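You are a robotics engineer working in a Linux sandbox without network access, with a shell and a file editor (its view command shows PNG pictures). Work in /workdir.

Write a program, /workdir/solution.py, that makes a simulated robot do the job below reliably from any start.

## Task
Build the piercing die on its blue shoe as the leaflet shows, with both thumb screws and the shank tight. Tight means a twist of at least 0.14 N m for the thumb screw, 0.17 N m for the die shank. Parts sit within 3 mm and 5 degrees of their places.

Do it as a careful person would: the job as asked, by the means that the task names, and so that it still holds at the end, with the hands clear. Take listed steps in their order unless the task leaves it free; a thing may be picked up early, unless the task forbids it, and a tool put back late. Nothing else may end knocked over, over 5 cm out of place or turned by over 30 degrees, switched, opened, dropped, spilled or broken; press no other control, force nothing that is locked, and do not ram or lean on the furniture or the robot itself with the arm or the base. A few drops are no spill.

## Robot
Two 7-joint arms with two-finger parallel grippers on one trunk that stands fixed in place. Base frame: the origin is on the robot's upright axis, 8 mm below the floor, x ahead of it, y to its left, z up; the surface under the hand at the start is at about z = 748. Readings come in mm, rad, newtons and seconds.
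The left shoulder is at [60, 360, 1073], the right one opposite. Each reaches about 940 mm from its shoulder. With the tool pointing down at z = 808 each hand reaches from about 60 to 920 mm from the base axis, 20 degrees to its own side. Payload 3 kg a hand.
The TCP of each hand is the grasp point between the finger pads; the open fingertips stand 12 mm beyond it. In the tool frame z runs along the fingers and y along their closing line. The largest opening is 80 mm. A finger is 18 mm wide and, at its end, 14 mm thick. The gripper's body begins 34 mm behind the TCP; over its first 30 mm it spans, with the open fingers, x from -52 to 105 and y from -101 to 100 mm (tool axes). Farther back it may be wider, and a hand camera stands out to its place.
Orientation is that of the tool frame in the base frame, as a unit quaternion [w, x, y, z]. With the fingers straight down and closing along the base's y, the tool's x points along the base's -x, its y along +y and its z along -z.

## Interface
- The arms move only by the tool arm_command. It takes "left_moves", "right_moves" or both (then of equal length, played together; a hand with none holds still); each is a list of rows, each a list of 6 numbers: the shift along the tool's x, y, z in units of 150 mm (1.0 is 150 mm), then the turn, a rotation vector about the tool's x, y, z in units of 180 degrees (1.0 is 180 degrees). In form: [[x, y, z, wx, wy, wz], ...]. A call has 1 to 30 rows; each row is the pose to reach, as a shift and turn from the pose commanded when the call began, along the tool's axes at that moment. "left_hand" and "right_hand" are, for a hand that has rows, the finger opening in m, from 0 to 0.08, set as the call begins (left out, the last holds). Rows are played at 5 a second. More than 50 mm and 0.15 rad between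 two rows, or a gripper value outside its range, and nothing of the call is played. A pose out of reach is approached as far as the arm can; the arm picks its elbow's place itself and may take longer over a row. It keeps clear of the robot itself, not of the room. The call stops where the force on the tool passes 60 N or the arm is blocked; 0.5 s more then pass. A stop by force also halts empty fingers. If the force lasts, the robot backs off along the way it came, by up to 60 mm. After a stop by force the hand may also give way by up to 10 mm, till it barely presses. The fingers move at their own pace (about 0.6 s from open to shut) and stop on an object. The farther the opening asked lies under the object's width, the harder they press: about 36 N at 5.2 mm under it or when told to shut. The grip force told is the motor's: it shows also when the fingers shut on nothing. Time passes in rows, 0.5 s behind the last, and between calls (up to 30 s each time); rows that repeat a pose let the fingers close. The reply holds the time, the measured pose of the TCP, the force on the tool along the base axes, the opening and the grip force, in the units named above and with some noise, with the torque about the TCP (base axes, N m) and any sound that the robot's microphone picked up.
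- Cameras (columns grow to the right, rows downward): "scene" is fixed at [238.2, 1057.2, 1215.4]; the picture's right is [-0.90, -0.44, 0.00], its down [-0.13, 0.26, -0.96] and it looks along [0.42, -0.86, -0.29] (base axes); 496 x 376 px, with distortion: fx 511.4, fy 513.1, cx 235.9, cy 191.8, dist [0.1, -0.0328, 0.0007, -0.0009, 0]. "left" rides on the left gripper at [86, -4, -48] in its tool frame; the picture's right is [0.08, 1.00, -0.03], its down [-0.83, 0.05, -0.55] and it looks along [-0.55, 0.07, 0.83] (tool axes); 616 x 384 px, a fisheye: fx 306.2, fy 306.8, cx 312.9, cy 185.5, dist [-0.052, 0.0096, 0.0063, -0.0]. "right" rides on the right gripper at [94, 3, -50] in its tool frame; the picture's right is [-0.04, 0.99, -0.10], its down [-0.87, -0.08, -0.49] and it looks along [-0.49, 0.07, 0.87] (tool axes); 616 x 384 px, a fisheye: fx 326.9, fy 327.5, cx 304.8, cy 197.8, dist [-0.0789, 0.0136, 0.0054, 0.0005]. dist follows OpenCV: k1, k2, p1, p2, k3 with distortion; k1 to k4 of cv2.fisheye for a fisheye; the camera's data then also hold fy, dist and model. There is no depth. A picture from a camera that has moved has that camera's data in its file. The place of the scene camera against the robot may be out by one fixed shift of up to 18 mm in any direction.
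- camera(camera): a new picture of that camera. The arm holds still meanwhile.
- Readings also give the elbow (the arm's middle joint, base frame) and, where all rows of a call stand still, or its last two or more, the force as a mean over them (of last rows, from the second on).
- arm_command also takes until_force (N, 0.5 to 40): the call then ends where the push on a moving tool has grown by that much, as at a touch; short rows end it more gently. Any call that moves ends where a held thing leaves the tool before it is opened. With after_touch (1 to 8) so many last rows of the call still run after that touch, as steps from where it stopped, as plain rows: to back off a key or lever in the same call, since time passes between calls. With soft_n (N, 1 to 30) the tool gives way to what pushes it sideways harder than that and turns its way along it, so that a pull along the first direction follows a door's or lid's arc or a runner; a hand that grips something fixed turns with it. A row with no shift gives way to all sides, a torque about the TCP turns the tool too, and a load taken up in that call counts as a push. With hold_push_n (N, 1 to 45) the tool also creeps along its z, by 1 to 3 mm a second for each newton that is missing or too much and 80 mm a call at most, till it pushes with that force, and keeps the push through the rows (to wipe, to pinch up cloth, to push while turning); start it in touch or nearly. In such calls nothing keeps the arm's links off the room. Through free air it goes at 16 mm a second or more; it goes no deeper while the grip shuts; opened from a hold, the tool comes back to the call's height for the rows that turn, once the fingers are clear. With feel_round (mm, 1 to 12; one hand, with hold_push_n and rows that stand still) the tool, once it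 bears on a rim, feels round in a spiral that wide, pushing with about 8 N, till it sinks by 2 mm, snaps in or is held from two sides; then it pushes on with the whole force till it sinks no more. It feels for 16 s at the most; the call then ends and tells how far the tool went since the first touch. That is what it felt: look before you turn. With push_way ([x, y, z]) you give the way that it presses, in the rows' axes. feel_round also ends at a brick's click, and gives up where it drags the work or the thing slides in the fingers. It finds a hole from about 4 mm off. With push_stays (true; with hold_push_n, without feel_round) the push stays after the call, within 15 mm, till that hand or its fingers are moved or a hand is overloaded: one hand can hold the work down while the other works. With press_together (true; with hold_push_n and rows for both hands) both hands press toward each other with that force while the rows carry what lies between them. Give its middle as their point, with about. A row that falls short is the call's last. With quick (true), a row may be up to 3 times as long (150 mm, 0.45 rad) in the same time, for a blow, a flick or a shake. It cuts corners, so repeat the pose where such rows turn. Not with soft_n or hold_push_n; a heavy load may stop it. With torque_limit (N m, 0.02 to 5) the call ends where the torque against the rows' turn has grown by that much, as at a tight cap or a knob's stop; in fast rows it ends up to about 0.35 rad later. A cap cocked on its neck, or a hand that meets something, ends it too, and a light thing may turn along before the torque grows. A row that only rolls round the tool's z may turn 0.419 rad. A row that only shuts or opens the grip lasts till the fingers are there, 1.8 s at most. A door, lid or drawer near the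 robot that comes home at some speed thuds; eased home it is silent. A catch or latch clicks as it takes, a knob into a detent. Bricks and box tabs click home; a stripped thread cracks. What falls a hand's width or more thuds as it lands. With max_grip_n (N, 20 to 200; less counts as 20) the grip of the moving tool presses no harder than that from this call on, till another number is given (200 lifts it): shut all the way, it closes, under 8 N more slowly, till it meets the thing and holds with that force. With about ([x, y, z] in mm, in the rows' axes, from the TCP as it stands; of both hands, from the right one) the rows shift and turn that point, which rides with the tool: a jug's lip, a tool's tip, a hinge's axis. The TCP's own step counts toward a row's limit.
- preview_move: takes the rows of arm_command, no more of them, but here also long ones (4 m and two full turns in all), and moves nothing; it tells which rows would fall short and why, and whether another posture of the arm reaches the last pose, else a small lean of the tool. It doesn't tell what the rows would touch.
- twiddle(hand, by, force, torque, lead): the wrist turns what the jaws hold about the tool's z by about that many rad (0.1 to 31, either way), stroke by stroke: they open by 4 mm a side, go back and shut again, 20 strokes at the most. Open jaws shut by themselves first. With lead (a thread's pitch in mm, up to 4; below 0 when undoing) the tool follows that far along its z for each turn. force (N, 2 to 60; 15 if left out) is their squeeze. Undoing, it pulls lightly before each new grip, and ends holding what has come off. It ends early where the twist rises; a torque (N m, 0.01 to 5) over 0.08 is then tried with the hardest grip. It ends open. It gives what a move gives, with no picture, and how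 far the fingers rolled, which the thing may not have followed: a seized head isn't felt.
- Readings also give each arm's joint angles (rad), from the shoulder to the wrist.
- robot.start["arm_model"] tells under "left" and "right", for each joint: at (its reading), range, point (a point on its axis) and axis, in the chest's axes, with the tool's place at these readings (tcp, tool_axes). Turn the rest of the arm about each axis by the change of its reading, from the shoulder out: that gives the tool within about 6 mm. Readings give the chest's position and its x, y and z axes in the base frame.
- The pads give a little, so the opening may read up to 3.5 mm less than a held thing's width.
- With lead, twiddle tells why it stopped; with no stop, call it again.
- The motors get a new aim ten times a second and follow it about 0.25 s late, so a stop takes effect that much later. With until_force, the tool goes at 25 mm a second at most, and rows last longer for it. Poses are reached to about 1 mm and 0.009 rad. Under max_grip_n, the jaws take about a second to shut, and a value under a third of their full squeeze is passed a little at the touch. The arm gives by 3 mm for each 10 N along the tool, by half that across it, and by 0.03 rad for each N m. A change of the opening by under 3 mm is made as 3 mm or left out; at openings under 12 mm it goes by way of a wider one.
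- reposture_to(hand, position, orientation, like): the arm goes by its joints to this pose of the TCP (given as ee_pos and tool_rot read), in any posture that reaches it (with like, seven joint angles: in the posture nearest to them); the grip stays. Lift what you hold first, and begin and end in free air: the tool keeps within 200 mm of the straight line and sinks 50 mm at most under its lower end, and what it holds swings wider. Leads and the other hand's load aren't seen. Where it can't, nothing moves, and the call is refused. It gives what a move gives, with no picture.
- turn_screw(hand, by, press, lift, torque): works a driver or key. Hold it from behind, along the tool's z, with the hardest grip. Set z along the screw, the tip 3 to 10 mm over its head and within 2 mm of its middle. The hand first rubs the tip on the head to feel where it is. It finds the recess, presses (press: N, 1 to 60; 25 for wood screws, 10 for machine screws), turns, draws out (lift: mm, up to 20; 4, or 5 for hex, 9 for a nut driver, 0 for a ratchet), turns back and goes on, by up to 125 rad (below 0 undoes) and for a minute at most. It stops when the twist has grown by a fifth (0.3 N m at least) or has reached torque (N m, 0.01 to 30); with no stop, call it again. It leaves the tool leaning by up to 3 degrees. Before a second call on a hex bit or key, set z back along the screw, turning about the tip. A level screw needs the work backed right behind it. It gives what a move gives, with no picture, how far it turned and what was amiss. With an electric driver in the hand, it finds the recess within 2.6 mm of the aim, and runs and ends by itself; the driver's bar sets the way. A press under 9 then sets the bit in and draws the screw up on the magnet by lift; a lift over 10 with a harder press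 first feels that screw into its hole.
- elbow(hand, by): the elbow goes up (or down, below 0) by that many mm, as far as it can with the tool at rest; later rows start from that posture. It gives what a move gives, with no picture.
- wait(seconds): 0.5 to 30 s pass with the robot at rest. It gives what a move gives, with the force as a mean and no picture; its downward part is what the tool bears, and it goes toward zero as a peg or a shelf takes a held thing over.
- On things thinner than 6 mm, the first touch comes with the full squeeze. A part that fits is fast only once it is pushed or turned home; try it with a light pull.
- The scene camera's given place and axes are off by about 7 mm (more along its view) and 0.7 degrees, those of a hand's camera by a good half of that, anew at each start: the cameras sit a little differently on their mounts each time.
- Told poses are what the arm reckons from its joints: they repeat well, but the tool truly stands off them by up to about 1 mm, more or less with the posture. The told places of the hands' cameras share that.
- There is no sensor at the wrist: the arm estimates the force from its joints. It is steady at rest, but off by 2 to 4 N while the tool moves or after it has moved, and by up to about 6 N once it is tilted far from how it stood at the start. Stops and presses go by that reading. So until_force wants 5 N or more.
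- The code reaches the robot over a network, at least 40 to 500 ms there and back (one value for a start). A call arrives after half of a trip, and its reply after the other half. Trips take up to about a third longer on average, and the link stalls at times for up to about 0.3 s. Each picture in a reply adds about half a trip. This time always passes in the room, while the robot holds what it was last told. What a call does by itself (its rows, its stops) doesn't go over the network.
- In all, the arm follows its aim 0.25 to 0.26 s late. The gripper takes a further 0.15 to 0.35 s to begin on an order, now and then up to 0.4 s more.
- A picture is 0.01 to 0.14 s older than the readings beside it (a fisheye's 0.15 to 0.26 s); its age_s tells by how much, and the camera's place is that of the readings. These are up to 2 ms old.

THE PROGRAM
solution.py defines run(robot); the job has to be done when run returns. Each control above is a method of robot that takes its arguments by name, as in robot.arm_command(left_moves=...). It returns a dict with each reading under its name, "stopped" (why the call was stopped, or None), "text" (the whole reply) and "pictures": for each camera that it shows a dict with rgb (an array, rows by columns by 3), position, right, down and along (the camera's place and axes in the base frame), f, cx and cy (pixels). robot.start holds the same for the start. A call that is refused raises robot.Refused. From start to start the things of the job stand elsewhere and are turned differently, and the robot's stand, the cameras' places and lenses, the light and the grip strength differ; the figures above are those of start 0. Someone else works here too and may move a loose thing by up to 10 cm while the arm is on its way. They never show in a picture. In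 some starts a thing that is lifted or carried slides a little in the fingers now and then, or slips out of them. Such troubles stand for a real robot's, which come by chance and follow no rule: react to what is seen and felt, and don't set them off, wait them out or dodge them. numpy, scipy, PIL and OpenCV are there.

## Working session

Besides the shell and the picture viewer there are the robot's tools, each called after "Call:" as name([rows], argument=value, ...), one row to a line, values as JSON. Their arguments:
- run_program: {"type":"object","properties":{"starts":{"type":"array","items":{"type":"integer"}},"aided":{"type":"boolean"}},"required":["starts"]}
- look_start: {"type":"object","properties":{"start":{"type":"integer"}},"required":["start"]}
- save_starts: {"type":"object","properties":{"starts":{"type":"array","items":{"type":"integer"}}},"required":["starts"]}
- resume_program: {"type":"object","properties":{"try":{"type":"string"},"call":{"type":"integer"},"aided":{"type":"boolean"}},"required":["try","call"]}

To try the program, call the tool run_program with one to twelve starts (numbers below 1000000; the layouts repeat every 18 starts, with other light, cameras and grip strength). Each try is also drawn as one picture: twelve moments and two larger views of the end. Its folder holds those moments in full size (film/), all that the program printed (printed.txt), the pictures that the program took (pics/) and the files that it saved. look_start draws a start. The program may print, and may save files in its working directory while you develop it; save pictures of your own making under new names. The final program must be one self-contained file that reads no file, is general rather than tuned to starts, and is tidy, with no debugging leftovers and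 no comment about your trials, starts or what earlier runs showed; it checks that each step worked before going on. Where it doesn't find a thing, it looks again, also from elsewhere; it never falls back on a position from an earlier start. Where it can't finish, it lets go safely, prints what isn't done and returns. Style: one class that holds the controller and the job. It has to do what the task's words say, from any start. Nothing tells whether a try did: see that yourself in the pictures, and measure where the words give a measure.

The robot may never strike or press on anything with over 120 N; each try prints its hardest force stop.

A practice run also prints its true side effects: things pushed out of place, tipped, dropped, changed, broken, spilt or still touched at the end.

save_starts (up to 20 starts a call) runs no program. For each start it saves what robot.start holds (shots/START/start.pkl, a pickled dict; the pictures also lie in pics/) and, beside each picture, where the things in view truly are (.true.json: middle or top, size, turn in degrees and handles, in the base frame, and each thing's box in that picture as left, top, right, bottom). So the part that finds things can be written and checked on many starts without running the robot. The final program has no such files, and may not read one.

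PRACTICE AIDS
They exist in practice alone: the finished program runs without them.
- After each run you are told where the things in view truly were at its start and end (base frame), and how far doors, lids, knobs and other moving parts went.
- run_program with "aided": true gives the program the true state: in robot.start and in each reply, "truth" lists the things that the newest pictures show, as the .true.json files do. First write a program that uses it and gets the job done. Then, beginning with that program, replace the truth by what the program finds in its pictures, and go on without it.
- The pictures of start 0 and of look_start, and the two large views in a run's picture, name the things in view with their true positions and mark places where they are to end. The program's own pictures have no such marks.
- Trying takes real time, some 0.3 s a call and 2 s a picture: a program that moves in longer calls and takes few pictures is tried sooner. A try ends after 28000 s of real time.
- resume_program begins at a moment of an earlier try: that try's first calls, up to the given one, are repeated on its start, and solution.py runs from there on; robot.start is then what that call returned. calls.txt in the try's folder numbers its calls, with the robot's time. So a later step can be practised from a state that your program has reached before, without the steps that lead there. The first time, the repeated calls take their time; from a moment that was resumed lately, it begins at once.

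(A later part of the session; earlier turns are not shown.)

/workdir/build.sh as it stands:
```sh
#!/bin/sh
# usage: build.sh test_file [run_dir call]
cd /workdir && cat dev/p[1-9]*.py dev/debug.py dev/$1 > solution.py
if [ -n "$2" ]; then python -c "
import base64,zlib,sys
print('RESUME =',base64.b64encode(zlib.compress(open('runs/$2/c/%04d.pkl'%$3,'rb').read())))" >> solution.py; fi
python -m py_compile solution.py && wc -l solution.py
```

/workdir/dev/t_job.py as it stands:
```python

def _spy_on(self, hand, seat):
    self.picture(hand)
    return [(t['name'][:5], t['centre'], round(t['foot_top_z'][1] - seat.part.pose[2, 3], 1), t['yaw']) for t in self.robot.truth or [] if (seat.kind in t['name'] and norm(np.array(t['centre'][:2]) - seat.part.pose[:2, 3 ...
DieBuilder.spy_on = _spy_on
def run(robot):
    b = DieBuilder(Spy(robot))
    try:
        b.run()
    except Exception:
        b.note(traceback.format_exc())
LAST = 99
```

```bash
cd /workdir; sed -i 's/cut -c1-170/cut -c1-230/' lg; ./lg 60 "stage\|CHECK\|confirm\|slab\|in hand\| grip \| plan \|calib\|pins\|SEATED\|set down\|drag\|  File\|^    "; grep -h -i "sound\|crack" runs/019*/trace.txt | cut -c1-250 | head -5
```

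```text
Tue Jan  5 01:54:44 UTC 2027
== runs/019_start181
[44 t53] UNREACHED right [ 789.99 -349.11 890.84] [ 0.09 0.49 -0.87] [0.15 0.85 0.5 ] 629.838 -2.395
[53 t69] UNREACHED left [ 652.01 -125.06 888.09] [-0.2 -0.17 -0.97] [-0.74 -0.62 0.26] 689.401 2.116
[54 t69] UNREACHED left [702.04 -58.2 878.82] [ 0. 0. -1.] [-1. -0. 0.] 678.213 1.363
[55 t69] UNREACHED left [653.31 -25.75 871.86] [-0.38 -0.32 -0.87] [-0.66 -0.56 0.5 ] 658.337 1.965
[57 t69] UNREACHED left [ 625.97 -137.52 897.65] [ 0. 0. -1.] [-1. -0. 0.] 666.177 1.507
[61 t75] UNREACHED left [ 622.08 -255.59 902.43] [ 0.25 -0.43 -0.87] [ 0.43 -0.75 0.5 ] 656.624 -2.638
[70 t91] site [0. 0. 0.] 1.082 [ 715.29 -243.48 753.28]
[99 t146] touch dowel left 0.495 of 11.120 [ 0.37 -0.27 0.49] [-1.4 0. -0.1]
[130 t180] touch dowel left 0.799 of 11.120 [0.49 0.01 0.8 ] [-2.4 -0.1 -0.2]
[140 t190] FAILURE the die plate is no longer where it was
[148 t198] relay? die plate None None
[150 t200] relay? die plate None None
[152 t202] relay? die plate None None
[154 t205] relay? die plate None None
== runs/019_start188
[57 t79] UNREACHED left [800.51 161.24 901.15] [-0.13 -0.22 -0.97] [-0.48 -0.84 0.26] 695.336 2.048
[61 t82] UNREACHED left [759.93 91.55 913.85] [ 0.2 0.17 -0.97] [-0.74 -0.62 -0.26] 638.365 1.915
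[62 t82] UNREACHED left [723.87 90.97 936.8 ] [-0.13 -0.22 -0.97] [-0.48 -0.84 0.26] 641.289 2.174
[63 t82] UNREACHED left [824.8 186.27 921.48] [ 0.09 -0.49 -0.87] [ 0.15 -0.85 0.5 ] 663.161 2.610
[65 t82] UNREACHED left [715.65 217.09 889.96] [-0.25 -0.43 -0.87] [-0.43 -0.75 0.5 ] 623.559 1.959
[68 t87] site [-100. -80. 0.] 8.325 [710.42 23.47 764.68]
[94 t132] located shoe [0.01 0.08 0.1 ] 0.003
[108 t155] located shoe [-69.8 -54.7 -0.29] 0.034
[122 t175] located shoe [-31.64 -25.56 0.05] -0.005
[148 t209] touch dowel left -0.601 of 11.970 [ 0.56 -0.07 -0.6 ] [-2.3 0.7 6.5]
[177 t252] touch dowel left -0.968 of 11.970 [ 0.12 -0.02 -0.97] [-1.8 -0.4 3.5]
[208 t299] touch die plate left 0.166 of 28.927 [ 0.6 -0.59 0.17] [ 0.8 -0.9 -3. ]
[238 t334] touch button left 7.652 of 15.960 [ 0.29 -0.28 7.65] [ 1.1 0. -0.3]
[247 t348] pressed 15 -0.084 [-2.4 -3. 15.4]
[276 t383] touch button left 13.488 of 15.960 [-0.37 0.28 13.49] [ 1.4 0.9 -5.7]
[277 t387] wrung 12 [-1.09 -0.15 6.89] [-3.8 -1.7 13.8]
[287 t402] pressed 15 4.646 [-3.4 -2. 15.7]
[288 t404] pressed 30 -0.454 [-2.7 -3.8 31.8]
[319 t452] touch stop pin left -0.392 of 11.970 [ 0.55 -0.48 -0.39] [-1.9 -0.6 4.4]
[349 t496] touch stripper left 0.041 of 12.967 [ 0.54 -0.22 0.04] [-1.2 -0.7 -1.3]
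[353 t499] relay? screw None ((6.9618994015028495), (2.119908350233256))
[402 t580] touch screw left 6.466 of 32.917 [-0.24 0.09 6.47] [-2.4 -0.8 -1.2]
[418 t664] tw {'by': 31} [-0.91 0.17 1.27] None 17.977 7 [('strip', [705.0, 21.0, 786.0], (-16.5), 52.0), ('thumb', [735.0, 34.0, 787.0], (3.5), 138.0)]
[434 t745] tw {'by': 31} [-1.15 0.24 1.06] None 16.755 6 [('strip', [705.0, 21.0, 786.0], (-16.3), 52.0), ('thumb', [735.0, 34.0, 784.0], (0.7), -104.0)]
[448 t803] tw {'by': 31} [-0.67 -0.3 2.92] it turns too hard, or the strokes slip, at about 0.44 N m 4.573 5 [('strip', [704.0, 24.0, 786.0], (-16.7), 47.0), ('thumb', [735.0, 34.0, 784.0], (0.3), 16.0)]
[462 t831] tw {'by': 0.5, 'torque': 0.1} [-0.15 -0.14 4.22] the twist at the wrist rose to the torque asked for 0.000 2 [('strip', [704.0, 24.0, 786.0], (-16.4), 47.0), ('thumb', [735.0, 34.0, 784.0], (0.6), 16.0)]
[479 t863] tw {'by': 0.5, 'torque': 0.14} [-0.27 0.16 4.48] the twist at the wrist rose to the torque asked for 0.000 2 [('strip', [704.0, 24.0, 786.0], (-16.5), 47.0), ('thumb', [735.0, 34.0, 784.0], (0.5), 16.0)]
[493 t894] tw {'by': 0.5, 'torque': 0.21} [-0.4 0.08 3.9 ] the twist at the wrist rose to the torque asked for 0.297 2 [('strip', [704.0, 24.0, 786.0], (-16.4), 47.0), ('thumb', [735.0, 34.0, 784.0], (0.6), 15.0)]
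[507 t923] tw {'by': 0.5, 'torque': 0.3} [0.94 0.15 3.72] None 0.506 2 [('strip', [704.0, 24.0, 786.0], (-16.8), 47.0), ('thumb', [735.0, 34.0, 784.0], (0.2), 13.0)]
[524 t949] tw {'by': 0.5, 'torque': 0.45} [-0.15 0.09 4.19] None 0.506 1 [('strip', [704.0, 24.0, 786.0], (-16.5), 47.0), ('thumb', [735.0, 34.0, 784.0], (0.5), 12.0)]
[538 t971] tw {'by': 0.5, 'torque': 0.7} [-0.41 0.05 3.67] None 0.506 1 [('strip', [704.0, 24.0, 786.0], (-16.4), 47.0), ('thumb', [735.0, 34.0, 784.0], (0.6), 11.0)]
[546 t980] located shoe [-0.63 0.39 0.06] -0.526
[546 t980] shove left 0 [-131.53 22.49 0. ] [627.13 -55.07 769.61] [ 0. 0. -1.] [0.69 0.72 0. ]
[551 t993] shoved [-5.3 -1.4 0.7]
[560 t1003] located shoe [48.62 35.72 0.15] 0.369
[560 t1003] shove left 0 [-72.02 12.6 -0. ] [676.26 -19.84 769.76] [ 0. 0. -1.] [0.69 0.73 0. ]
[565 t1016] shoved [-4.2 -4.3 -0.5]
[574 t1026] located shoe [47.51 36.26 -0.12] 0.360
[574 t1026] BACK [-13. 3.13 0. ] -10.756
== runs/019_start190
[32 t40] UNREACHED right [795.27 -83.82 915.53] [ 0.47 -0.17 -0.87] [ 0.81 -0.3 0.5 ] 627.697 1.494
[33 t40] UNREACHED right [ 775.5 -182.42 897.08] [ 0.24 -0.09 -0.97] [ 0.91 -0.33 0.26] 607.439 1.710
[59 t86] UNREACHED left [698.28 -89.37 907.4 ] [ 0.2 0.17 -0.97] [-0.74 -0.62 -0.26] 681.439 2.158
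[60 t86] UNREACHED left [697.24 62.34 913.51] [-0.38 -0.32 -0.87] [-0.66 -0.56 0.5 ] 669.605 1.869
[61 t86] UNREACHED left [715.3 -57.74 913.51] [-0.25 -0.43 -0.87] [-0.43 -0.75 0.5 ] 692.210 2.290
[68 t95] site [-90. 70. 0.] 12.518 [672.03 -83.13 768.51]
[110 t190] FAILURE the screw cannot be put aside
[112 t195] site [-90. 70. 0.] 7.518 [672.03 -83.13 768.51]
[112 t195] FAILURE the screw cannot be put aside
[114 t202] site [-90. 70. 0.] 7.518 [672.03 -83.13 768.51]
[114 t202] FAILURE the screw cannot be put aside
[116 t208] site [-90. 70. 0.] 7.518 [672.03 -83.13 768.51]
[116 t208] FAILURE the screw cannot be put aside
[118 t214] site [-90. 70. 0.] 7.518 [672.03 -83.13 768.51]
[118 t214] FAILURE the screw cannot be put aside
== runs/019_start191
[29 t38] UNREACHED right [802.62 -80.56 889.29] [ 0. 0. -1.] [-0.77 0.64 0. ] 705.717 -1.843
[42 t66] UNREACHED right [ 809.47 -111.52 899.31] [-0.09 0.49 -0.87] [-0.15 0.85 0.5 ] 693.122 -2.373
[68 t114] UNREACHED left [744.07 92.31 911.35] [-0.25 -0.43 -0.87] [-0.43 -0.75 0.5 ] 670.355 2.119
[69 t114] UNREACHED left [744.05 54.86 885. ] [ 0. 0. -1.] [-0.5 -0.87 0. ] 661.247 2.254
[75 t127] site [-120. 20. 0.] 10.829 [704.45 4.7 766.01]
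[119 t238] UNREACHED right [663.49 -24.92 815.37] [ 0.49 0.1 -0.87] [0.85 0.18 0.5 ] 527.793 1.930
[146 t289] located shoe [-0.79 -0.72 0.48] -0.079
[160 t318] located shoe [-81.44 14.57 0.09] -2.833
[174 t344] located shoe [-23.06 4.42 -0.27] -2.931
[188 t368] located shoe [-12.94 1.06 0.02] -0.374
[215 t420] touch dowel left 12.392 of 11.545 [ 0.63 -0.3 12.39] [-0.3 0.6 0.1]
[216 t424] wrung 12 [ 0.92 -0.22 12.09] [ 0.1 -0.3 11.2]
[217 t429] felt [2.13 1.58 0.69] [ 1.1 -1.2 0.4]
[247 t481] touch dowel left 8.881 of 11.545 [-0.35 -0.38 8.88] [-0.4 0.5 0.8]
[248 t485] wrung 12 [-0.75 0.5 -2.21] [-0.5 2. 11.3]
[278 t538] touch die plate left -0.615 of 27.900 [-0.4 0.08 -0.62] [-0.2 0.7 -3.1]
[310 t596] touch button left 7.423 of 15.393 [0.1 0.48 7.42] [ 0.7 -1.9 0.2]
[319 t612] pressed 15 0.318 [-1.2 -1.1 14.8]
[347 t659] touch button left 16.163 of 15.393 [ 0.1 -0.25 16.16] [-1.3 -0.2 2. ]
[348 t663] wrung 12 [-0.41 -0.5 7.75] [ 0.3 0.3 12.4]
[358 t682] pressed 15 0.239 [-1.3 -1.3 15.8]
[389 t740] touch stop pin left 0.212 of 11.545 [ 0.1 -0.19 0.21] [1.1 0. 0.5]
[408 t777] FAILURE the stripper slipped out of the fingers
[446 t834] touch stripper left -0.309 of 12.507 [ 0.31 -0.22 -0.31] [-0.2 0.3 -2.9]
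[450 t838] relay? screw None ((7.624938577355291), (2.147390028527327))
[459 t863] relay? screw None ((8.063473285356253), (2.6835759116751277))
[483 t908] UNREACHED left [623.14 358.9 819.34] [-0. -0.5 -0.87] [-0. -0.87 0.5 ] 489.078 2.137
[508 t957] touch screw left 4.673 of 31.749 [ 0.44 -0.02 4.67] [-0.6 -3.3 -1.7]
[524 t1043] tw {'by': 31} [-0.05 -0.51 0.55] None 19.897 7 [('strip', [707.0, 4.0, 787.0], (-15.5), 50.0), ('thumb', [736.0, 16.0, 786.0], (1.5), -176.0)]
[538 t1130] tw {'by': 31} [-0.9 0.19 2.04] None 11.467 7 [('strip', [707.0, 4.0, 787.0], (-15.2), 50.0), ('thumb', [736.0, 16.0, 785.0], (0.8), -35.0)]
[555 t1221] tw {'by': 31} [-1.88 -0.65 3.91] None 14.661 8 [('strip', [707.0, 4.0, 787.0], (-15.2), 50.0), ('thumb', [737.0, 15.0, 785.0], (0.8), -40.0)]
[569 t1254] tw {'by': 0.5, 'torque': 0.1} [-0.15 0.44 3.96] the twist at the wrist rose to the torque asked for 0.035 2 [('strip', [707.0, 4.0, 787.0], (-15.1), 50.0), ('thumb', [737.0, 15.0, 785.0], (0.9), -40.0)]
[583 t1287] tw {'by': 0.5, 'torque': 0.14} [-0.38 0.52 4.77] the twist at the wrist rose to the torque asked for 0.035 2 [('strip', [707.0, 3.0, 787.0], (-15.1), 50.0), ('thumb', [737.0, 15.0, 785.0], (0.9), -40.0)]
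[597 t1314] tw {'by': 0.5, 'torque': 0.21} [-0.13 0.25 4.38] None 0.506 1 [('strip', [707.0, 3.0, 787.0], (-15.2), 49.0), ('thumb', [737.0, 14.0, 785.0], (0.8), -41.0)]
[614 t1345] tw {'by': 0.5, 'torque': 0.3} [ 0.32 -0.08 3.94] None 0.506 1 [('strip', [707.0, 3.0, 787.0], (-15.3), 49.0), ('thumb', [737.0, 14.0, 785.0], (0.7), -41.0)]
[628 t1372] tw {'by': 0.5, 'torque': 0.45} [0.03 0.07 4.14] None 0.506 1 [('strip', [707.0, 3.0, 787.0], (-15.2), 49.0), ('thumb', [737.0, 14.0, 785.0], (0.8), -41.0)]
[642 t1399] tw {'by': 0.5, 'torque': 0.7} [-0.13 0.24 3.68] None 0.506 1 [('strip', [707.0, 3.0, 787.0], (-15.2), 49.0), ('thumb', [737.0, 14.0, 785.0], (0.8), -41.0)]
[650 t1410] located shoe [-0.28 -0.38 0.33] 0.427
[650 t1410] shove left 0 [-62.14 100.55 -0. ] [638.73 -78.73 771.22] [ 0. 0. -1.] [0.65 0.76 0. ]
[655 t1426] shoved [-3.2 -5.2 -1.3]
[664 t1437] located shoe [43.9 36.04 -0.09] -0.178
[664 t1437] shove left 1 [-6.54 90.38 -0. ] [703.5 79.41 771.13] [ 0. 0. -1.] [-0.76 0.65 0. ]
[669 t1452] shoved [-6.4 3.1 0.9]
[678 t1464] located shoe [ 48.4 -33.6 0.33] -0.055
[678 t1464] shove left 1 [-0.7 31.75 -0. ] [751.93 45.85 771.45] [ 0. 0. -1.] [-0.76 0.65 0. ]
[683 t1476] shoved [-4. 5.1 1.3]
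[692 t1488] located shoe [ 25.34 -21.27 -0.23] -0.158
[692 t1488] BACK [-0.38 -1.33 -0. ] -7.134
```

```bash
cd /workdir/dev && ls -la && wc -l p*.py debug.py t_job.py && cat build.sh lg
```

```text
total 148
drwxr-xr-x 2 agent agent  4096 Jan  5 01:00 .
drwxr-xr-x 9 agent agent  4096 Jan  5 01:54 ..
-rw-r--r-- 1 agent agent  1589 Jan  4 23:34 base.py
-rw-r--r-- 1 agent agent  2206 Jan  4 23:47 ctl.py
-rw-r--r-- 1 agent agent  2665 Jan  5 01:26 debug.py
-rw-r--r-- 1 agent agent  4287 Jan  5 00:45 lib.py
-rw-r--r-- 1 agent agent  7049 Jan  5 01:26 p1_geometry.py
-rw-r--r-- 1 agent agent 10602 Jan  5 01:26 p2_vision.py
-rw-r--r-- 1 agent agent 12231 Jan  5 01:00 p3_fit.py
-rw-r--r-- 1 agent agent 15537 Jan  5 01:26 p4_arm.py
-rw-r--r-- 1 agent agent  4289 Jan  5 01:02 p5_look.py
-rw-r--r-- 1 agent agent 10133 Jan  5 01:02 p6_survey.py
-rw-r--r-- 1 agent agent  7760 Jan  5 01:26 p7_grip.py
-rw-r--r-- 1 agent agent 11814 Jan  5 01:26 p8_room.py
-rw-r--r-- 1 agent agent 10297 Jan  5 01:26 p9_job.py
-rw-r--r-- 1 agent agent  1051 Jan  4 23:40 sheet.py
-rw-r--r-- 1 agent agent  1879 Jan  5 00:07 t_close.py
-rw-r--r-- 1 agent agent   482 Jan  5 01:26 t_job.py
-rw-r--r-- 1 agent agent   875 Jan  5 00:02 t_survey.py
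-rw-r--r-- 1 agent agent   712 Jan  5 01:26 t_tw.py
  180 p1_geometry.py
  208 p2_vision.py
  246 p3_fit.py
  294 p4_arm.py
   69 p5_look.py
  171 p6_survey.py
  135 p7_grip.py
  201 p8_room.py
  205 p9_job.py
   52 debug.py
   12 t_job.py
 1773 totalcat: build.sh: No such file or directory
cat: lg: No such file or directory
```

```bash
cd /workdir/dev && cat p1*.py
```

```text
"""Builds the piercing die D-33 with two arms, their hand cameras and their sense of force.

Lengths are in mm and angles in rad. A thing's frame lies in the middle of its upper face or
end, with z pointing out of it. The sizes below are nominal: one common scale is measured on
the shoe.
"""
from contextlib import suppress
from functools import cache
from itertools import product
from types import SimpleNamespace as Record

import cv2
import numpy as np
from scipy.optimize import least_squares
from scipy.spatial.transform import Rotation

# ---------------------------------------------------------------------------- the parts

POST_SEATS = [(-60, 0), (60, 0)]
DOWEL_SEATS = [(-29, -16), (29, 16)]
SCREW_SEATS = [(-29, 16), (29, -16)]
PUNCH_SEATS = [(-9.5, 0), (9.5, 0)]
STOP_SEAT = (0, 39)
LABEL = np.array([(x, -42, 0) for x in range(-24, 25, 2)])      # marks the front of the shoe
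PIN_SLOTS = [(x, -30) for x in (-70.5, -23.5, 23.5, 70.5)]     # in the wooden block
POST_SLOTS = [(-60.5, 20), (-5.5, 20)]
SLOT_DEPTH = 20


def bores(seats, diameter):
    return [(x, y, diameter / 2) for x, y in seats]


def slab(size, colour, holes):
    return Record(round=False, size=np.array(size, float), length=size[2], colour=colour,
                  holes=np.array(holes, float))


def turned(*steps, bore=0., chamfer=0.8):
    """A round part: from its top down, the (length, diameter, colour) of each step."""
    ends = np.cumsum([0] + [step[0] for step in steps])
    return Record(round=True, length=ends[-1], radius=steps[0][1] / 2, bore=bore / 2, chamfer=chamfer,
                  steps=[(-a, -b, s[1] / 2, s[2]) for a, b, s in zip(ends, ends[1:], steps)])


CORNER_HOLES = bores(DOWEL_SEATS, 8.4) + bores(SCREW_SEATS, 7)
SHAPES = {
    'shoe': slab((190, 100, 24), 'blue', bores(POST_SEATS, 16) + bores(SCREW_SEATS, 6.4)
                 + bores(DOWEL_SEATS + [STOP_SEAT], 8)),
    'block': slab((190, 200, 24), 'wood', bores([(-70.5, -75), (-23.5, -75), (59.5, 20)], 6.4)
                  + bores([(23.5, -75)], 9)),
    'die plate': slab((80, 52, 16), 'grey', CORNER_HOLES + bores(PUNCH_SEATS, 15.3)),
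    'stripper': slab((80, 52, 11), 'grey', CORNER_HOLES + bores(PUNCH_SEATS, 9)),
    'punch plate': slab((156, 44, 14), 'grey', bores(POST_SEATS, 16.6) + bores(PUNCH_SEATS, 11.4)),
    'top plate': slab((156, 44, 12), 'blue', bores(POST_SEATS, 16.6) + bores([(0, 0)], 7.2)),
    'dowel': turned((41, 8, 'steel')),
    'post': turned((118, 16, 'steel'), chamfer=1.2),
    'punch': turned((4, 11, 'black'), (34, 8, 'black'), (8, 6, 'black'), chamfer=0.3),
    'button': turned((16, 15, 'yellow'), bore=6),
    'stop pin': turned((16, 14, 'red'), (22, 8, 'steel')),
    'spring': turned((64, 27, 'yellow'), bore=19, chamfer=0.3),
    'screw': turned((12, 22, 'yellow'), (5, 10, 'yellow'), (33, 5.4, 'steel')),
    'shank': turned((20, 25, 'steel'), (6, 25, 'black'), (14, 25, 'steel'), (17, 5.4, 'steel'), chamfer=1.5),
}

# The leaflet's steps: the part, its seats and the slab that they are measured from; then, over
# that slab, the height of the seated part's top, the height at which its foot meets the guiding
# hole or pin, and how far short of its seat the fingers may have to let go of it.
STEPS = [
    ('dowel', DOWEL_SEATS, 'shoe', 29, 0, 0),
    ('die plate', [(0, 0)], 'shoe', 16, 29, 0),
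    ('button', PUNCH_SEATS, 'die plate', 0, 0, 9),
    ('stop pin', [STOP_SEAT], 'shoe', 26, 0, 0),
    ('stripper', [(0, 0)], 'die plate', 11, 13, 0),
    ('screw', SCREW_SEATS, 'stripper', 17, 0, 12),
    ('post', POST_SEATS, 'shoe', 98, 0, 0),
    ('spring', POST_SEATS, 'shoe', 64, 98, 8),
    ('punch plate', [(0, 0)], 'shoe', 78, 98, 0),
    ('punch', PUNCH_SEATS, 'punch plate', 0, 0, 12),
    ('top plate', [(0, 0)], 'punch plate', 12, 20, 2),
    ('shank', [(0, 0)], 'top plate', 40, 0, 5),
]
TIGHT = {'screw': 0.21, 'shank': 0.25}     # N m, safely over what the job asks
THREAD_PITCH = 1.
SEARCH_ORDER = [('punch plate', 'top plate'), ('die plate', 'stripper'), ('spring',), ('post',), ('screw',),
                ('stop pin',), ('shank',), ('button',), ('punch',), ('dowel',)]
WORK_AREA = (400, -680), (1120, 680)
LEAFLET_HALF_WIDTH = 215
LEAFLET_SLOPE = 0.42            # how far the leaflet leans back for each mm of height

# ---------------------------------------------------------------------------- geometry

HANDS = ('left', 'right')
OTHER = {'left': 'right', 'right': 'left'}
SIDE = {'left': 1, 'right': -1}
UP = np.array([0., 0., 1.])
DOWN = np.diag([-1., 1., -1.])  # the tool with its fingers straight down
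FINGERTIP = 12.                 # how far the fingertips stand beyond the TCP


def rotation(vector):
    return Rotation.from_rotvec(vector).as_matrix()


def rotvec(matrix):
    return Rotation.from_matrix(matrix).as_rotvec()


def spin(angle):
    return rotation(np.multiply.outer(angle, UP))


def attitude(yaw, lean=0., roll=0.):
    """The tool facing yaw, with its fingers leaned that way (camera down) and rolled sideways."""
    return spin(yaw) @ rotation([0, -lean, 0]) @ rotation([roll, 0, 0]) @ DOWN


def wrap(angle):
    return (angle + np.pi) % (2 * np.pi) - np.pi


def norm(v):
    return np.linalg.norm(v, axis=-1)


def unit(v):
    return v / np.maximum(norm(v), 1e-9)[..., None]


def heading(v):
    return np.arctan2(v[..., 1], v[..., 0])


def ramp(x, low, high):
    return np.clip((x - low) / (high - low), 0, 1)


def frame(rot=np.eye(3), pos=(0, 0, 0)):
    """A pose, or a stack of poses, as 4 x 4 matrices."""
    pose = np.zeros(np.broadcast_shapes(np.shape(rot)[:-2], np.shape(pos)[:-1]) + (4, 4))
    pose[..., :3, :3], pose[..., :3, 3], pose[..., 3, 3] = rot, pos, 1
    return pose


def shifted(pose, shift):
    return frame(pose[..., :3, :3], pose[..., :3, 3] + shift)


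def placed(pose, points):
    return np.asarray(points, float) @ pose[:3, :3].T + pose[:3, 3]


def circle(radius, count, z=0.):
    a = np.arange(count) * 2 * np.pi / count
    return np.c_[radius * np.cos(a), radius * np.sin(a), np.full(count, z)]


def lattice(xs, ys, zs=(0.,)):
    return np.array(list(product(xs, ys, zs)), float).reshape(-1, 3)


def span(low, high, step):
    return np.linspace(low, high, int(np.ceil(abs(high - low) / step)) + 1)


def rim(half_x, half_y, step, z=0.):
    return np.vstack([lattice(span(-half_x, half_x, step), (-half_y, half_y), [z]),
                      lattice((-half_x, half_x), span(-half_y, half_y, step)[1:-1], [z])])


def hand_boxes(gap):
    """The hand as boxes (x range, y range, z range) in the tool frame, pads first."""
    g = gap / 2
    finger = [((-9, 9), (g, g + 14), (-7, FINGERTIP)), ((-10, 10), (g + 8, g + 19), (-15, -7)),
              ((-11, 11), (g + 10, g + 26), (-34, -15))]
    boxes = [(x, sorted((s * y[0], s * y[1])), z) for x, y, z in finger for s in (1, -1)]
    return boxes + [((-22, 22), (-102, 102), (-50, -34)), ((-32, 32), (-104, 104), (-110, -50)),
                    ((-53, -22), (-17, 17), (-82, -45)), ((32, 80), (-10, 10), (-100, -66)),
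                    ((74, 112), (-20, 20), (-86, -46))]
```

```bash
cd /workdir/dev && cat p4*.py
```

```text
class Failure(Exception):
    """A step that did not work."""


class DieBuilder:
    """Drives the two arms and does the job."""

    def __init__(self, robot):
        self.robot = robot
        self.reading = robot.start
        chest = np.array(robot.start['chest position'])
        self.shoulder = {h: chest + robot.start['arm_model'][h]['point'][0] for h in HANDS}
        self.aim = {h: self.tool(h) for h in HANDS}         # the commanded pose, as far as known
        self.aim_age = {h: 1 for h in HANDS}
        self.held = {h: None for h in HANDS}
        self.parked = set()
        self.unreached = {h: [] for h in HANDS}
        self.correction = {h: None for h in HANDS}
        self.latest = {h: self.view_of(robot.start, h) for h in HANDS}
        self.seats = [Record(kind=kind, place=place, base=base, top=top, meet=meet, short=short, part=None, proud=None)
                      for kind, places, base, top, meet, short in STEPS for place in places]
        self.parts = [Record(kind=seat.kind, pose=None, floor=None, last=None, seat=None, grip=None) for seat in self.seats]
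        self.shoe, self.block, self.leaflet = (Record(kind=kind, pose=None) for kind in ('shoe', 'block', 'leaflet'))
        self.things = [self.shoe, self.block, self.leaflet, *self.parts]
        self.bench = None                                   # the corners of its outline
        self.level, self.scale = 745., 0.96                 # first guesses; the survey measures both

    # ------------------------------------------------------------------------ readings

    def tool(self, hand):
        w, x, y, z = self.reading[hand + '_tool_rot']
        return frame(Rotation.from_quat([x, y, z, w]).as_matrix(), self.reading[hand + '_ee_pos'])

    def gap(self, hand):
        return self.reading[hand + '_finger_gap']

    def force(self, hand):
        return np.array(self.reading[hand + '_contact_force'])

    def view_of(self, reply, hand):
        return make_view(reply['pictures'][hand], hand, self.tool(hand), self.gap(hand), self.correction[hand])

    def picture(self, hand):
        self.latest[hand] = self.view_of(self.robot.camera(camera=hand), hand)
        return self.latest[hand]

    # ------------------------------------------------------------------------ reach and room

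    def wrist(self, hand, tools):
        """Where the wrist lies when it is turned toward the shoulder, and the way to it."""
        axis = tools[..., :3, 2]
        flange = tools[..., :3, 3] - 207 * axis
        toward = self.shoulder[hand] - flange
        way = unit(toward - axis * np.sum(toward * axis, -1, keepdims=True))
        return flange + 88 * way, way

    def stretch(self, hand, tools):
        return norm(self.wrist(hand, tools)[0] - self.shoulder[hand])

    def twist(self, hand, tools):
        """The last joint's angle from the middle of its range, anticlockwise from above."""
        way = self.wrist(hand, tools)[1]
        angle = np.arctan2(np.sum(way * tools[..., :3, 1], -1), np.sum(way * tools[..., :3, 0], -1))
        return wrap(angle + SIDE[hand] * np.pi / 4)

    def strain(self, hand, tools):
        """A cost that grows toward the limits of an arm and is infinite beyond them."""
        stretch, twist = self.stretch(hand, tools), np.abs(self.twist(hand, tools))
        cost = ramp(stretch, FULL_STRETCH - 25, FULL_STRETCH) ** 2 + 0.5 * ramp(twist, 1.9, 2.65) + 0.03 * twist
        for pose in self.unreached[hand]:
            alike = (norm(tools[..., :3, 3] - pose[:3, 3]) < 100) & (norm(tools[..., :3, 0] - pose[:3, 0]) < 0.5)
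            cost = cost + 3 * alike
        return np.where((stretch < FULL_STRETCH) & (twist < 2.65), cost, np.inf)

    def obstacles(self, without=()):
        rows = [(0, 0, 0, 0, 0, 0, 0)]
        for thing in self.things:
            if thing.pose is not None and not any(thing is other for other in (*without, *self.held.values())):
                rows += prisms(thing.kind, thing.pose, self.scale)
        return np.array(rows)

    def safe_height(self):
        """A height above all that may stand on the bench without being known."""
        unknown = [SHAPES[part.kind].length * self.scale + 15 for part in self.lost_parts()]
        return self.level + max(unknown + [35])

    def load_points(self, hand):
        part = self.held[hand]
        return placed(part.grip, np.vstack(solids(part.kind, self.scale))) if part else np.zeros((0, 3))

    def arm_balls(self, hand, tool, points):
        """The hand's points, the wrist and the forearm as centres and radii in the base frame."""
        wrist = self.wrist(hand, tool)[0]
        forearm = unit(self.shoulder[hand] + 150 * UP - wrist)
        joints = [wrist + forearm * d for d in (0, 60, 120, 180)] + [placed(tool, (0, 0, -z)) for z in (140, 200)]
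        return np.vstack([placed(tool, points), joints]), np.r_[np.zeros(len(points)), 68, 62, 62, 62, 58, 55]

    def clearance(self, hand, tool, points, obstacles):
        centres, radii = self.arm_balls(hand, tool, points)
        near = obstacles[plan_distance(tool[:3, 3], obstacles) < np.where(obstacles[:, 6] > tool[2, 3] + 30, 400, 135)]
        flat = plan_distance(centres, np.vstack([obstacles[:1], near]))
        above = centres[:, 2, None] - np.r_[0, near[:, 6]]
        apart = np.hypot(np.maximum(flat, 0), np.maximum(above, 0)) + np.minimum(np.maximum(flat, above), 0)
        apart += np.clip(4 * above, 0, 6) * np.r_[points[:, 2] > 0, np.zeros(6)][:, None]   # fingertips may pass low
        over_bench = centres[:, 2] - radii - self.level + np.r_[np.where(points[:, 2] > -8, 50, 0), np.zeros(6)]
        return min((apart - radii[:, None]).min(), over_bench.min())

    def crowding(self, hand, tool, points, obstacles):
        room = self.clearance(hand, tool, points, obstacles)
        return 1.5 * (1 - ramp(room, 1, 9)) ** 2 if room > 1 else np.inf

    def choose_pose(self, hands, tools, gap, costs=0., onward=0.):
        """The hand and the one of some poses that is the easiest to reach and has room."""
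        obstacles, body, options = self.obstacles(), hand_points(gap), []
        for hand in hands:
            turn = np.abs(self.twist(hand, tools) - self.twist(hand, self.aim[hand]))
            strain = np.maximum(self.strain(hand, tools), self.strain(hand, shifted(tools, onward)))
            effort = costs + strain + 0.05 * turn + 0.4 * (hand in self.parked)
            i, cost = self.cheapest(effort, lambda i: self.crowding(hand, tools[i], body, obstacles))
            options.append((cost, hand, i))
        _, hand, i = min(options)
        if i is None:
            raise Failure(f'no hand gets to {tools[0, :3, 3].round()}')
        return hand, tools[i]

    def cheapest(self, costs, surcharge):
        """The index with the lowest cost plus surcharge(index), and that sum; few are worked out."""
        best, lowest = None, np.inf
        for i in np.argsort(costs)[:1500]:
            if costs[i] >= lowest:
                break
            total = costs[i] + surcharge(i)
            if total < lowest:
                best, lowest = i, total
        return best, lowest

    # ------------------------------------------------------------------------ moving

    def rows(self, hand, poses):
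        steps = np.linalg.inv(self.aim[hand]) @ np.array(poses)
        return {hand + '_moves': np.c_[steps[:, :3, 3] / 150, rotvec(steps[:, :3, :3]) / np.pi].tolist()}

    def play(self, hand, poses, **options):
        """Sends poses of the tool as rows; False where the arm stopped early."""
        for first in range(0, len(poses), 30):
            some, start = poses[first:first + 30], self.aim[hand]
            self.reading = self.robot.arm_command(**self.rows(hand, some), **options)
            self.track_aim(hand, start, some[-1], options)
            self.check_hold(hand)
            if self.reading['stopped'] or 'out of reach' in self.reading['text']:
                return False
        return True

    def check_hold(self, hand):
        part = self.held[hand]
        if part is not None and self.gap(hand) < max(grip_width(part.kind, self.scale) - 6, 2):
            self.held[hand], part.pose, part.last = None, None, self.tool(hand)[:3, 3]
            raise Failure(f'the {part.kind} slipped out of the fingers')

    def track_aim(self, hand, start, end, options):
        """Rows count from the commanded pose, which the replies do not give: keep up with it."""
        tool, text = self.tool(hand), self.reading['text']
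        yielding = 'hold_push_n' in options or 'soft_n' in options
        if "row's line" in text and not yielding:
            way = unit(end[:3, 3] - start[:3, 3])
            self.aim[hand] = shifted(end, way * ((tool[:3, 3] - end[:3, 3]) @ way))
        elif self.reading['stopped'] or 'out of reach' in text or yielding:
            self.aim[hand], self.aim_age[hand] = tool, 1
        else:
            self.aim[hand] = end

    def blend_aim(self, hand):
        """In free air the tool scatters about the commanded pose, which sharpens its estimate."""
        self.aim_age[hand] = min(self.aim_age[hand] + 1, 8)
        error = np.linalg.inv(self.aim[hand]) @ self.tool(hand)
        gain = 1 if norm(error[:3, 3]) > 3 else 1 / self.aim_age[hand]
        self.aim[hand] = self.aim[hand] @ frame(rotation(gain * rotvec(error[:3, :3])), gain * error[:3, 3])

    def sweep(self, hand, start, end, shares):
        """Poses between two, turning the way that the last joint's range allows."""
        def split(pose):
            axis = np.cross(-UP, pose[:3, 2])
            swing = unit(axis) * np.arctan2(norm(axis), -pose[2, 2])
            return swing, heading(-(rotation(-swing) @ pose[:3, 0]))

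        (swing, yaw), (end_swing, end_yaw) = split(start), split(end)
        twist = self.twist(hand, end) - self.twist(hand, start)
        turn = twist + wrap(end_yaw - yaw - twist)
        return [frame(rotation(swing + s * (end_swing - swing)) @ attitude(yaw + s * turn),
                      start[:3, 3] + s * (end[:3, 3] - start[:3, 3])) for s in shares]

    def path(self, hand, start, end, step=45.):
        """Rows from one pose to another that start and end gently."""
        probe = np.array(self.sweep(hand, start, end, np.linspace(0, 1, 9)))
        turn = 8 * norm(rotvec(probe[:-1, :3, :3].transpose(0, 2, 1) @ probe[1:, :3, :3])).max()
        full = max(norm(end[:3, 3] - start[:3, 3]) / step, turn / 0.14)
        speeds = np.r_[0.5, np.ones(int(np.ceil(full)) - 1), 0.5] if full > 0.3 else np.ones(1)
        return self.sweep(hand, start, end, np.cumsum(speeds) / speeds.sum())

    def route(self, hand, goals, step=45.):
        return [pose for start, end in zip((self.aim[hand], *goals), goals) for pose in self.path(hand, start, end, step)]

    def in_reach(self, hand, *goals):
        poses = self.route(hand, goals)
        some = poses[::-(len(poses) // 30 + 1)][::-1]
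        return 'fall short' not in self.robot.preview_move(**self.rows(hand, some))['text']

    def move(self, hand, *goals, step=45., rest=0, **options):
        poses = self.route(hand, goals, step)
        return self.play(hand, poses + poses[-1:] * rest, **options)

    def shift(self, hand, way, **options):
        return self.move(hand, shifted(self.aim[hand], way), **options)

    def travel(self, hand, goal, rest=3, together=False):
        """Goes up, across and down to a pose, over everything known; False where it falls short."""
        if not together:
            self.park(OTHER[hand])
        self.parked.discard(hand)
        start, obstacles = self.aim[hand], self.obstacles()
        points = np.vstack([hand_points(self.gap(hand)), self.load_points(hand)])
        height = max(start[2, 3], goal[2, 3])
        slant_is_free = True
        for pose in self.sweep(hand, start, goal, np.linspace(0, 1, 3 * len(self.path(hand, start, goal)))):
            centres, radii = self.arm_balls(hand, pose, points)
            beside = plan_distance(centres, obstacles) < radii[:, None] + 18
            floor = np.where(beside, obstacles[:, 6], self.safe_height() - 20).max(1)
            lack = (floor + 15 + radii - centres[:, 2]).max()
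            height, slant_is_free = max(height, pose[2, 3] + lack), slant_is_free and lack < -50
        over = [] if slant_is_free else [shifted(pose, UP * (height - pose[2, 3])) for pose in (start, goal)]
        for attempt in range(2 if together or self.in_reach(hand, *over, goal) else 0):
            self.move(hand, *over[attempt:], goal, rest=rest)
            if self.reading['stopped']:
                raise Failure(f'the {hand} arm was stopped on its way: {self.reading["stopped"]}')
            self.blend_aim(hand)
            error = np.linalg.inv(goal) @ self.tool(hand)
            if norm(error[:3, 3]) < 4 and norm(rotvec(error[:3, :3])) < 0.03:
                return True
        self.unreached[hand].append(goal)
        self.note('UNREACHED', hand, goal[:3, 3], goal[:3, 2], goal[:3, 0], self.stretch(hand, goal), self.twist(hand, goal))
        return False

    def reach(self, hand, goal):
        if not self.travel(hand, goal):
            raise Failure(f'the {hand} arm does not reach {goal[:3, 3].round()}')

    def park(self, hand):
        if hand not in self.parked:
            home = frame(DOWN, self.shoulder[hand] + (350, 210 * SIDE[hand], -50))
            self.travel(hand, home, rest=0, together=True)
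            self.parked.add(hand)

    def settle(self, hand, point, target, tolerance=0.5):
        """Brings a point of the tool gently to a target, with nudges that take out the arm's scatter."""
        for gain in (1, 0.6, 0.5, 0.5):
            error = target - placed(self.tool(hand), point)
            self.note('  stage', -error, self.force(hand))
            if norm(error[:2]) < tolerance and abs(error[2]) < 0.6:
                break
            if not self.shift(hand, gain * error, step=12, rest=1, until_force=10):
                return False
        return True

    def press_way(self, hand, inward=0.):
        """Downward in the tool's axes. A loaded arm creeps outward, so a firm push is aimed inward."""
        toward = unit((self.shoulder[hand] - self.aim[hand][:3, 3]) * (1, 1, 0))
        return (self.aim[hand][:3, :3].T @ unit(inward * toward - UP)).tolist()

    def lower(self, hand, depth):
        """Goes down by depth at most; True where it touched something."""
        return not self.shift(hand, -depth * UP, step=3, until_force=7)

    def press(self, hand, force, poses=None, **options):
        way = self.press_way(hand, 0 if options else 0.15)
        self.play(hand, poses or [self.aim[hand]] * 7, hold_push_n=force, push_way=way, **options)

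    def wring(self, hand, force, point, angles):
        """Presses while turning to and fro about a point of the tool, as far as there is room."""
        pivot = frame(pos=placed(self.aim[hand], point))
        body, obstacles = hand_points(self.gap(hand)), self.obstacles()

        def turned_by(angle):
            return pivot @ frame(spin(angle)) @ np.linalg.inv(pivot) @ self.aim[hand]

        def has_room(angle):
            return min(self.clearance(hand, turned_by(a), body, obstacles) for a in (angle, -angle)) > 1

        angle = next(filter(has_room, angles), angles[-1])
        self.press(hand, force, [turned_by(angle * np.sin(np.pi * row / 6)) for row in (0, *range(13), 0)])

    def set_gap(self, hand, gap):
        self.play(hand, [self.aim[hand]], **{hand + '_hand': float(np.clip(gap, 0, 80)) / 1000})
```

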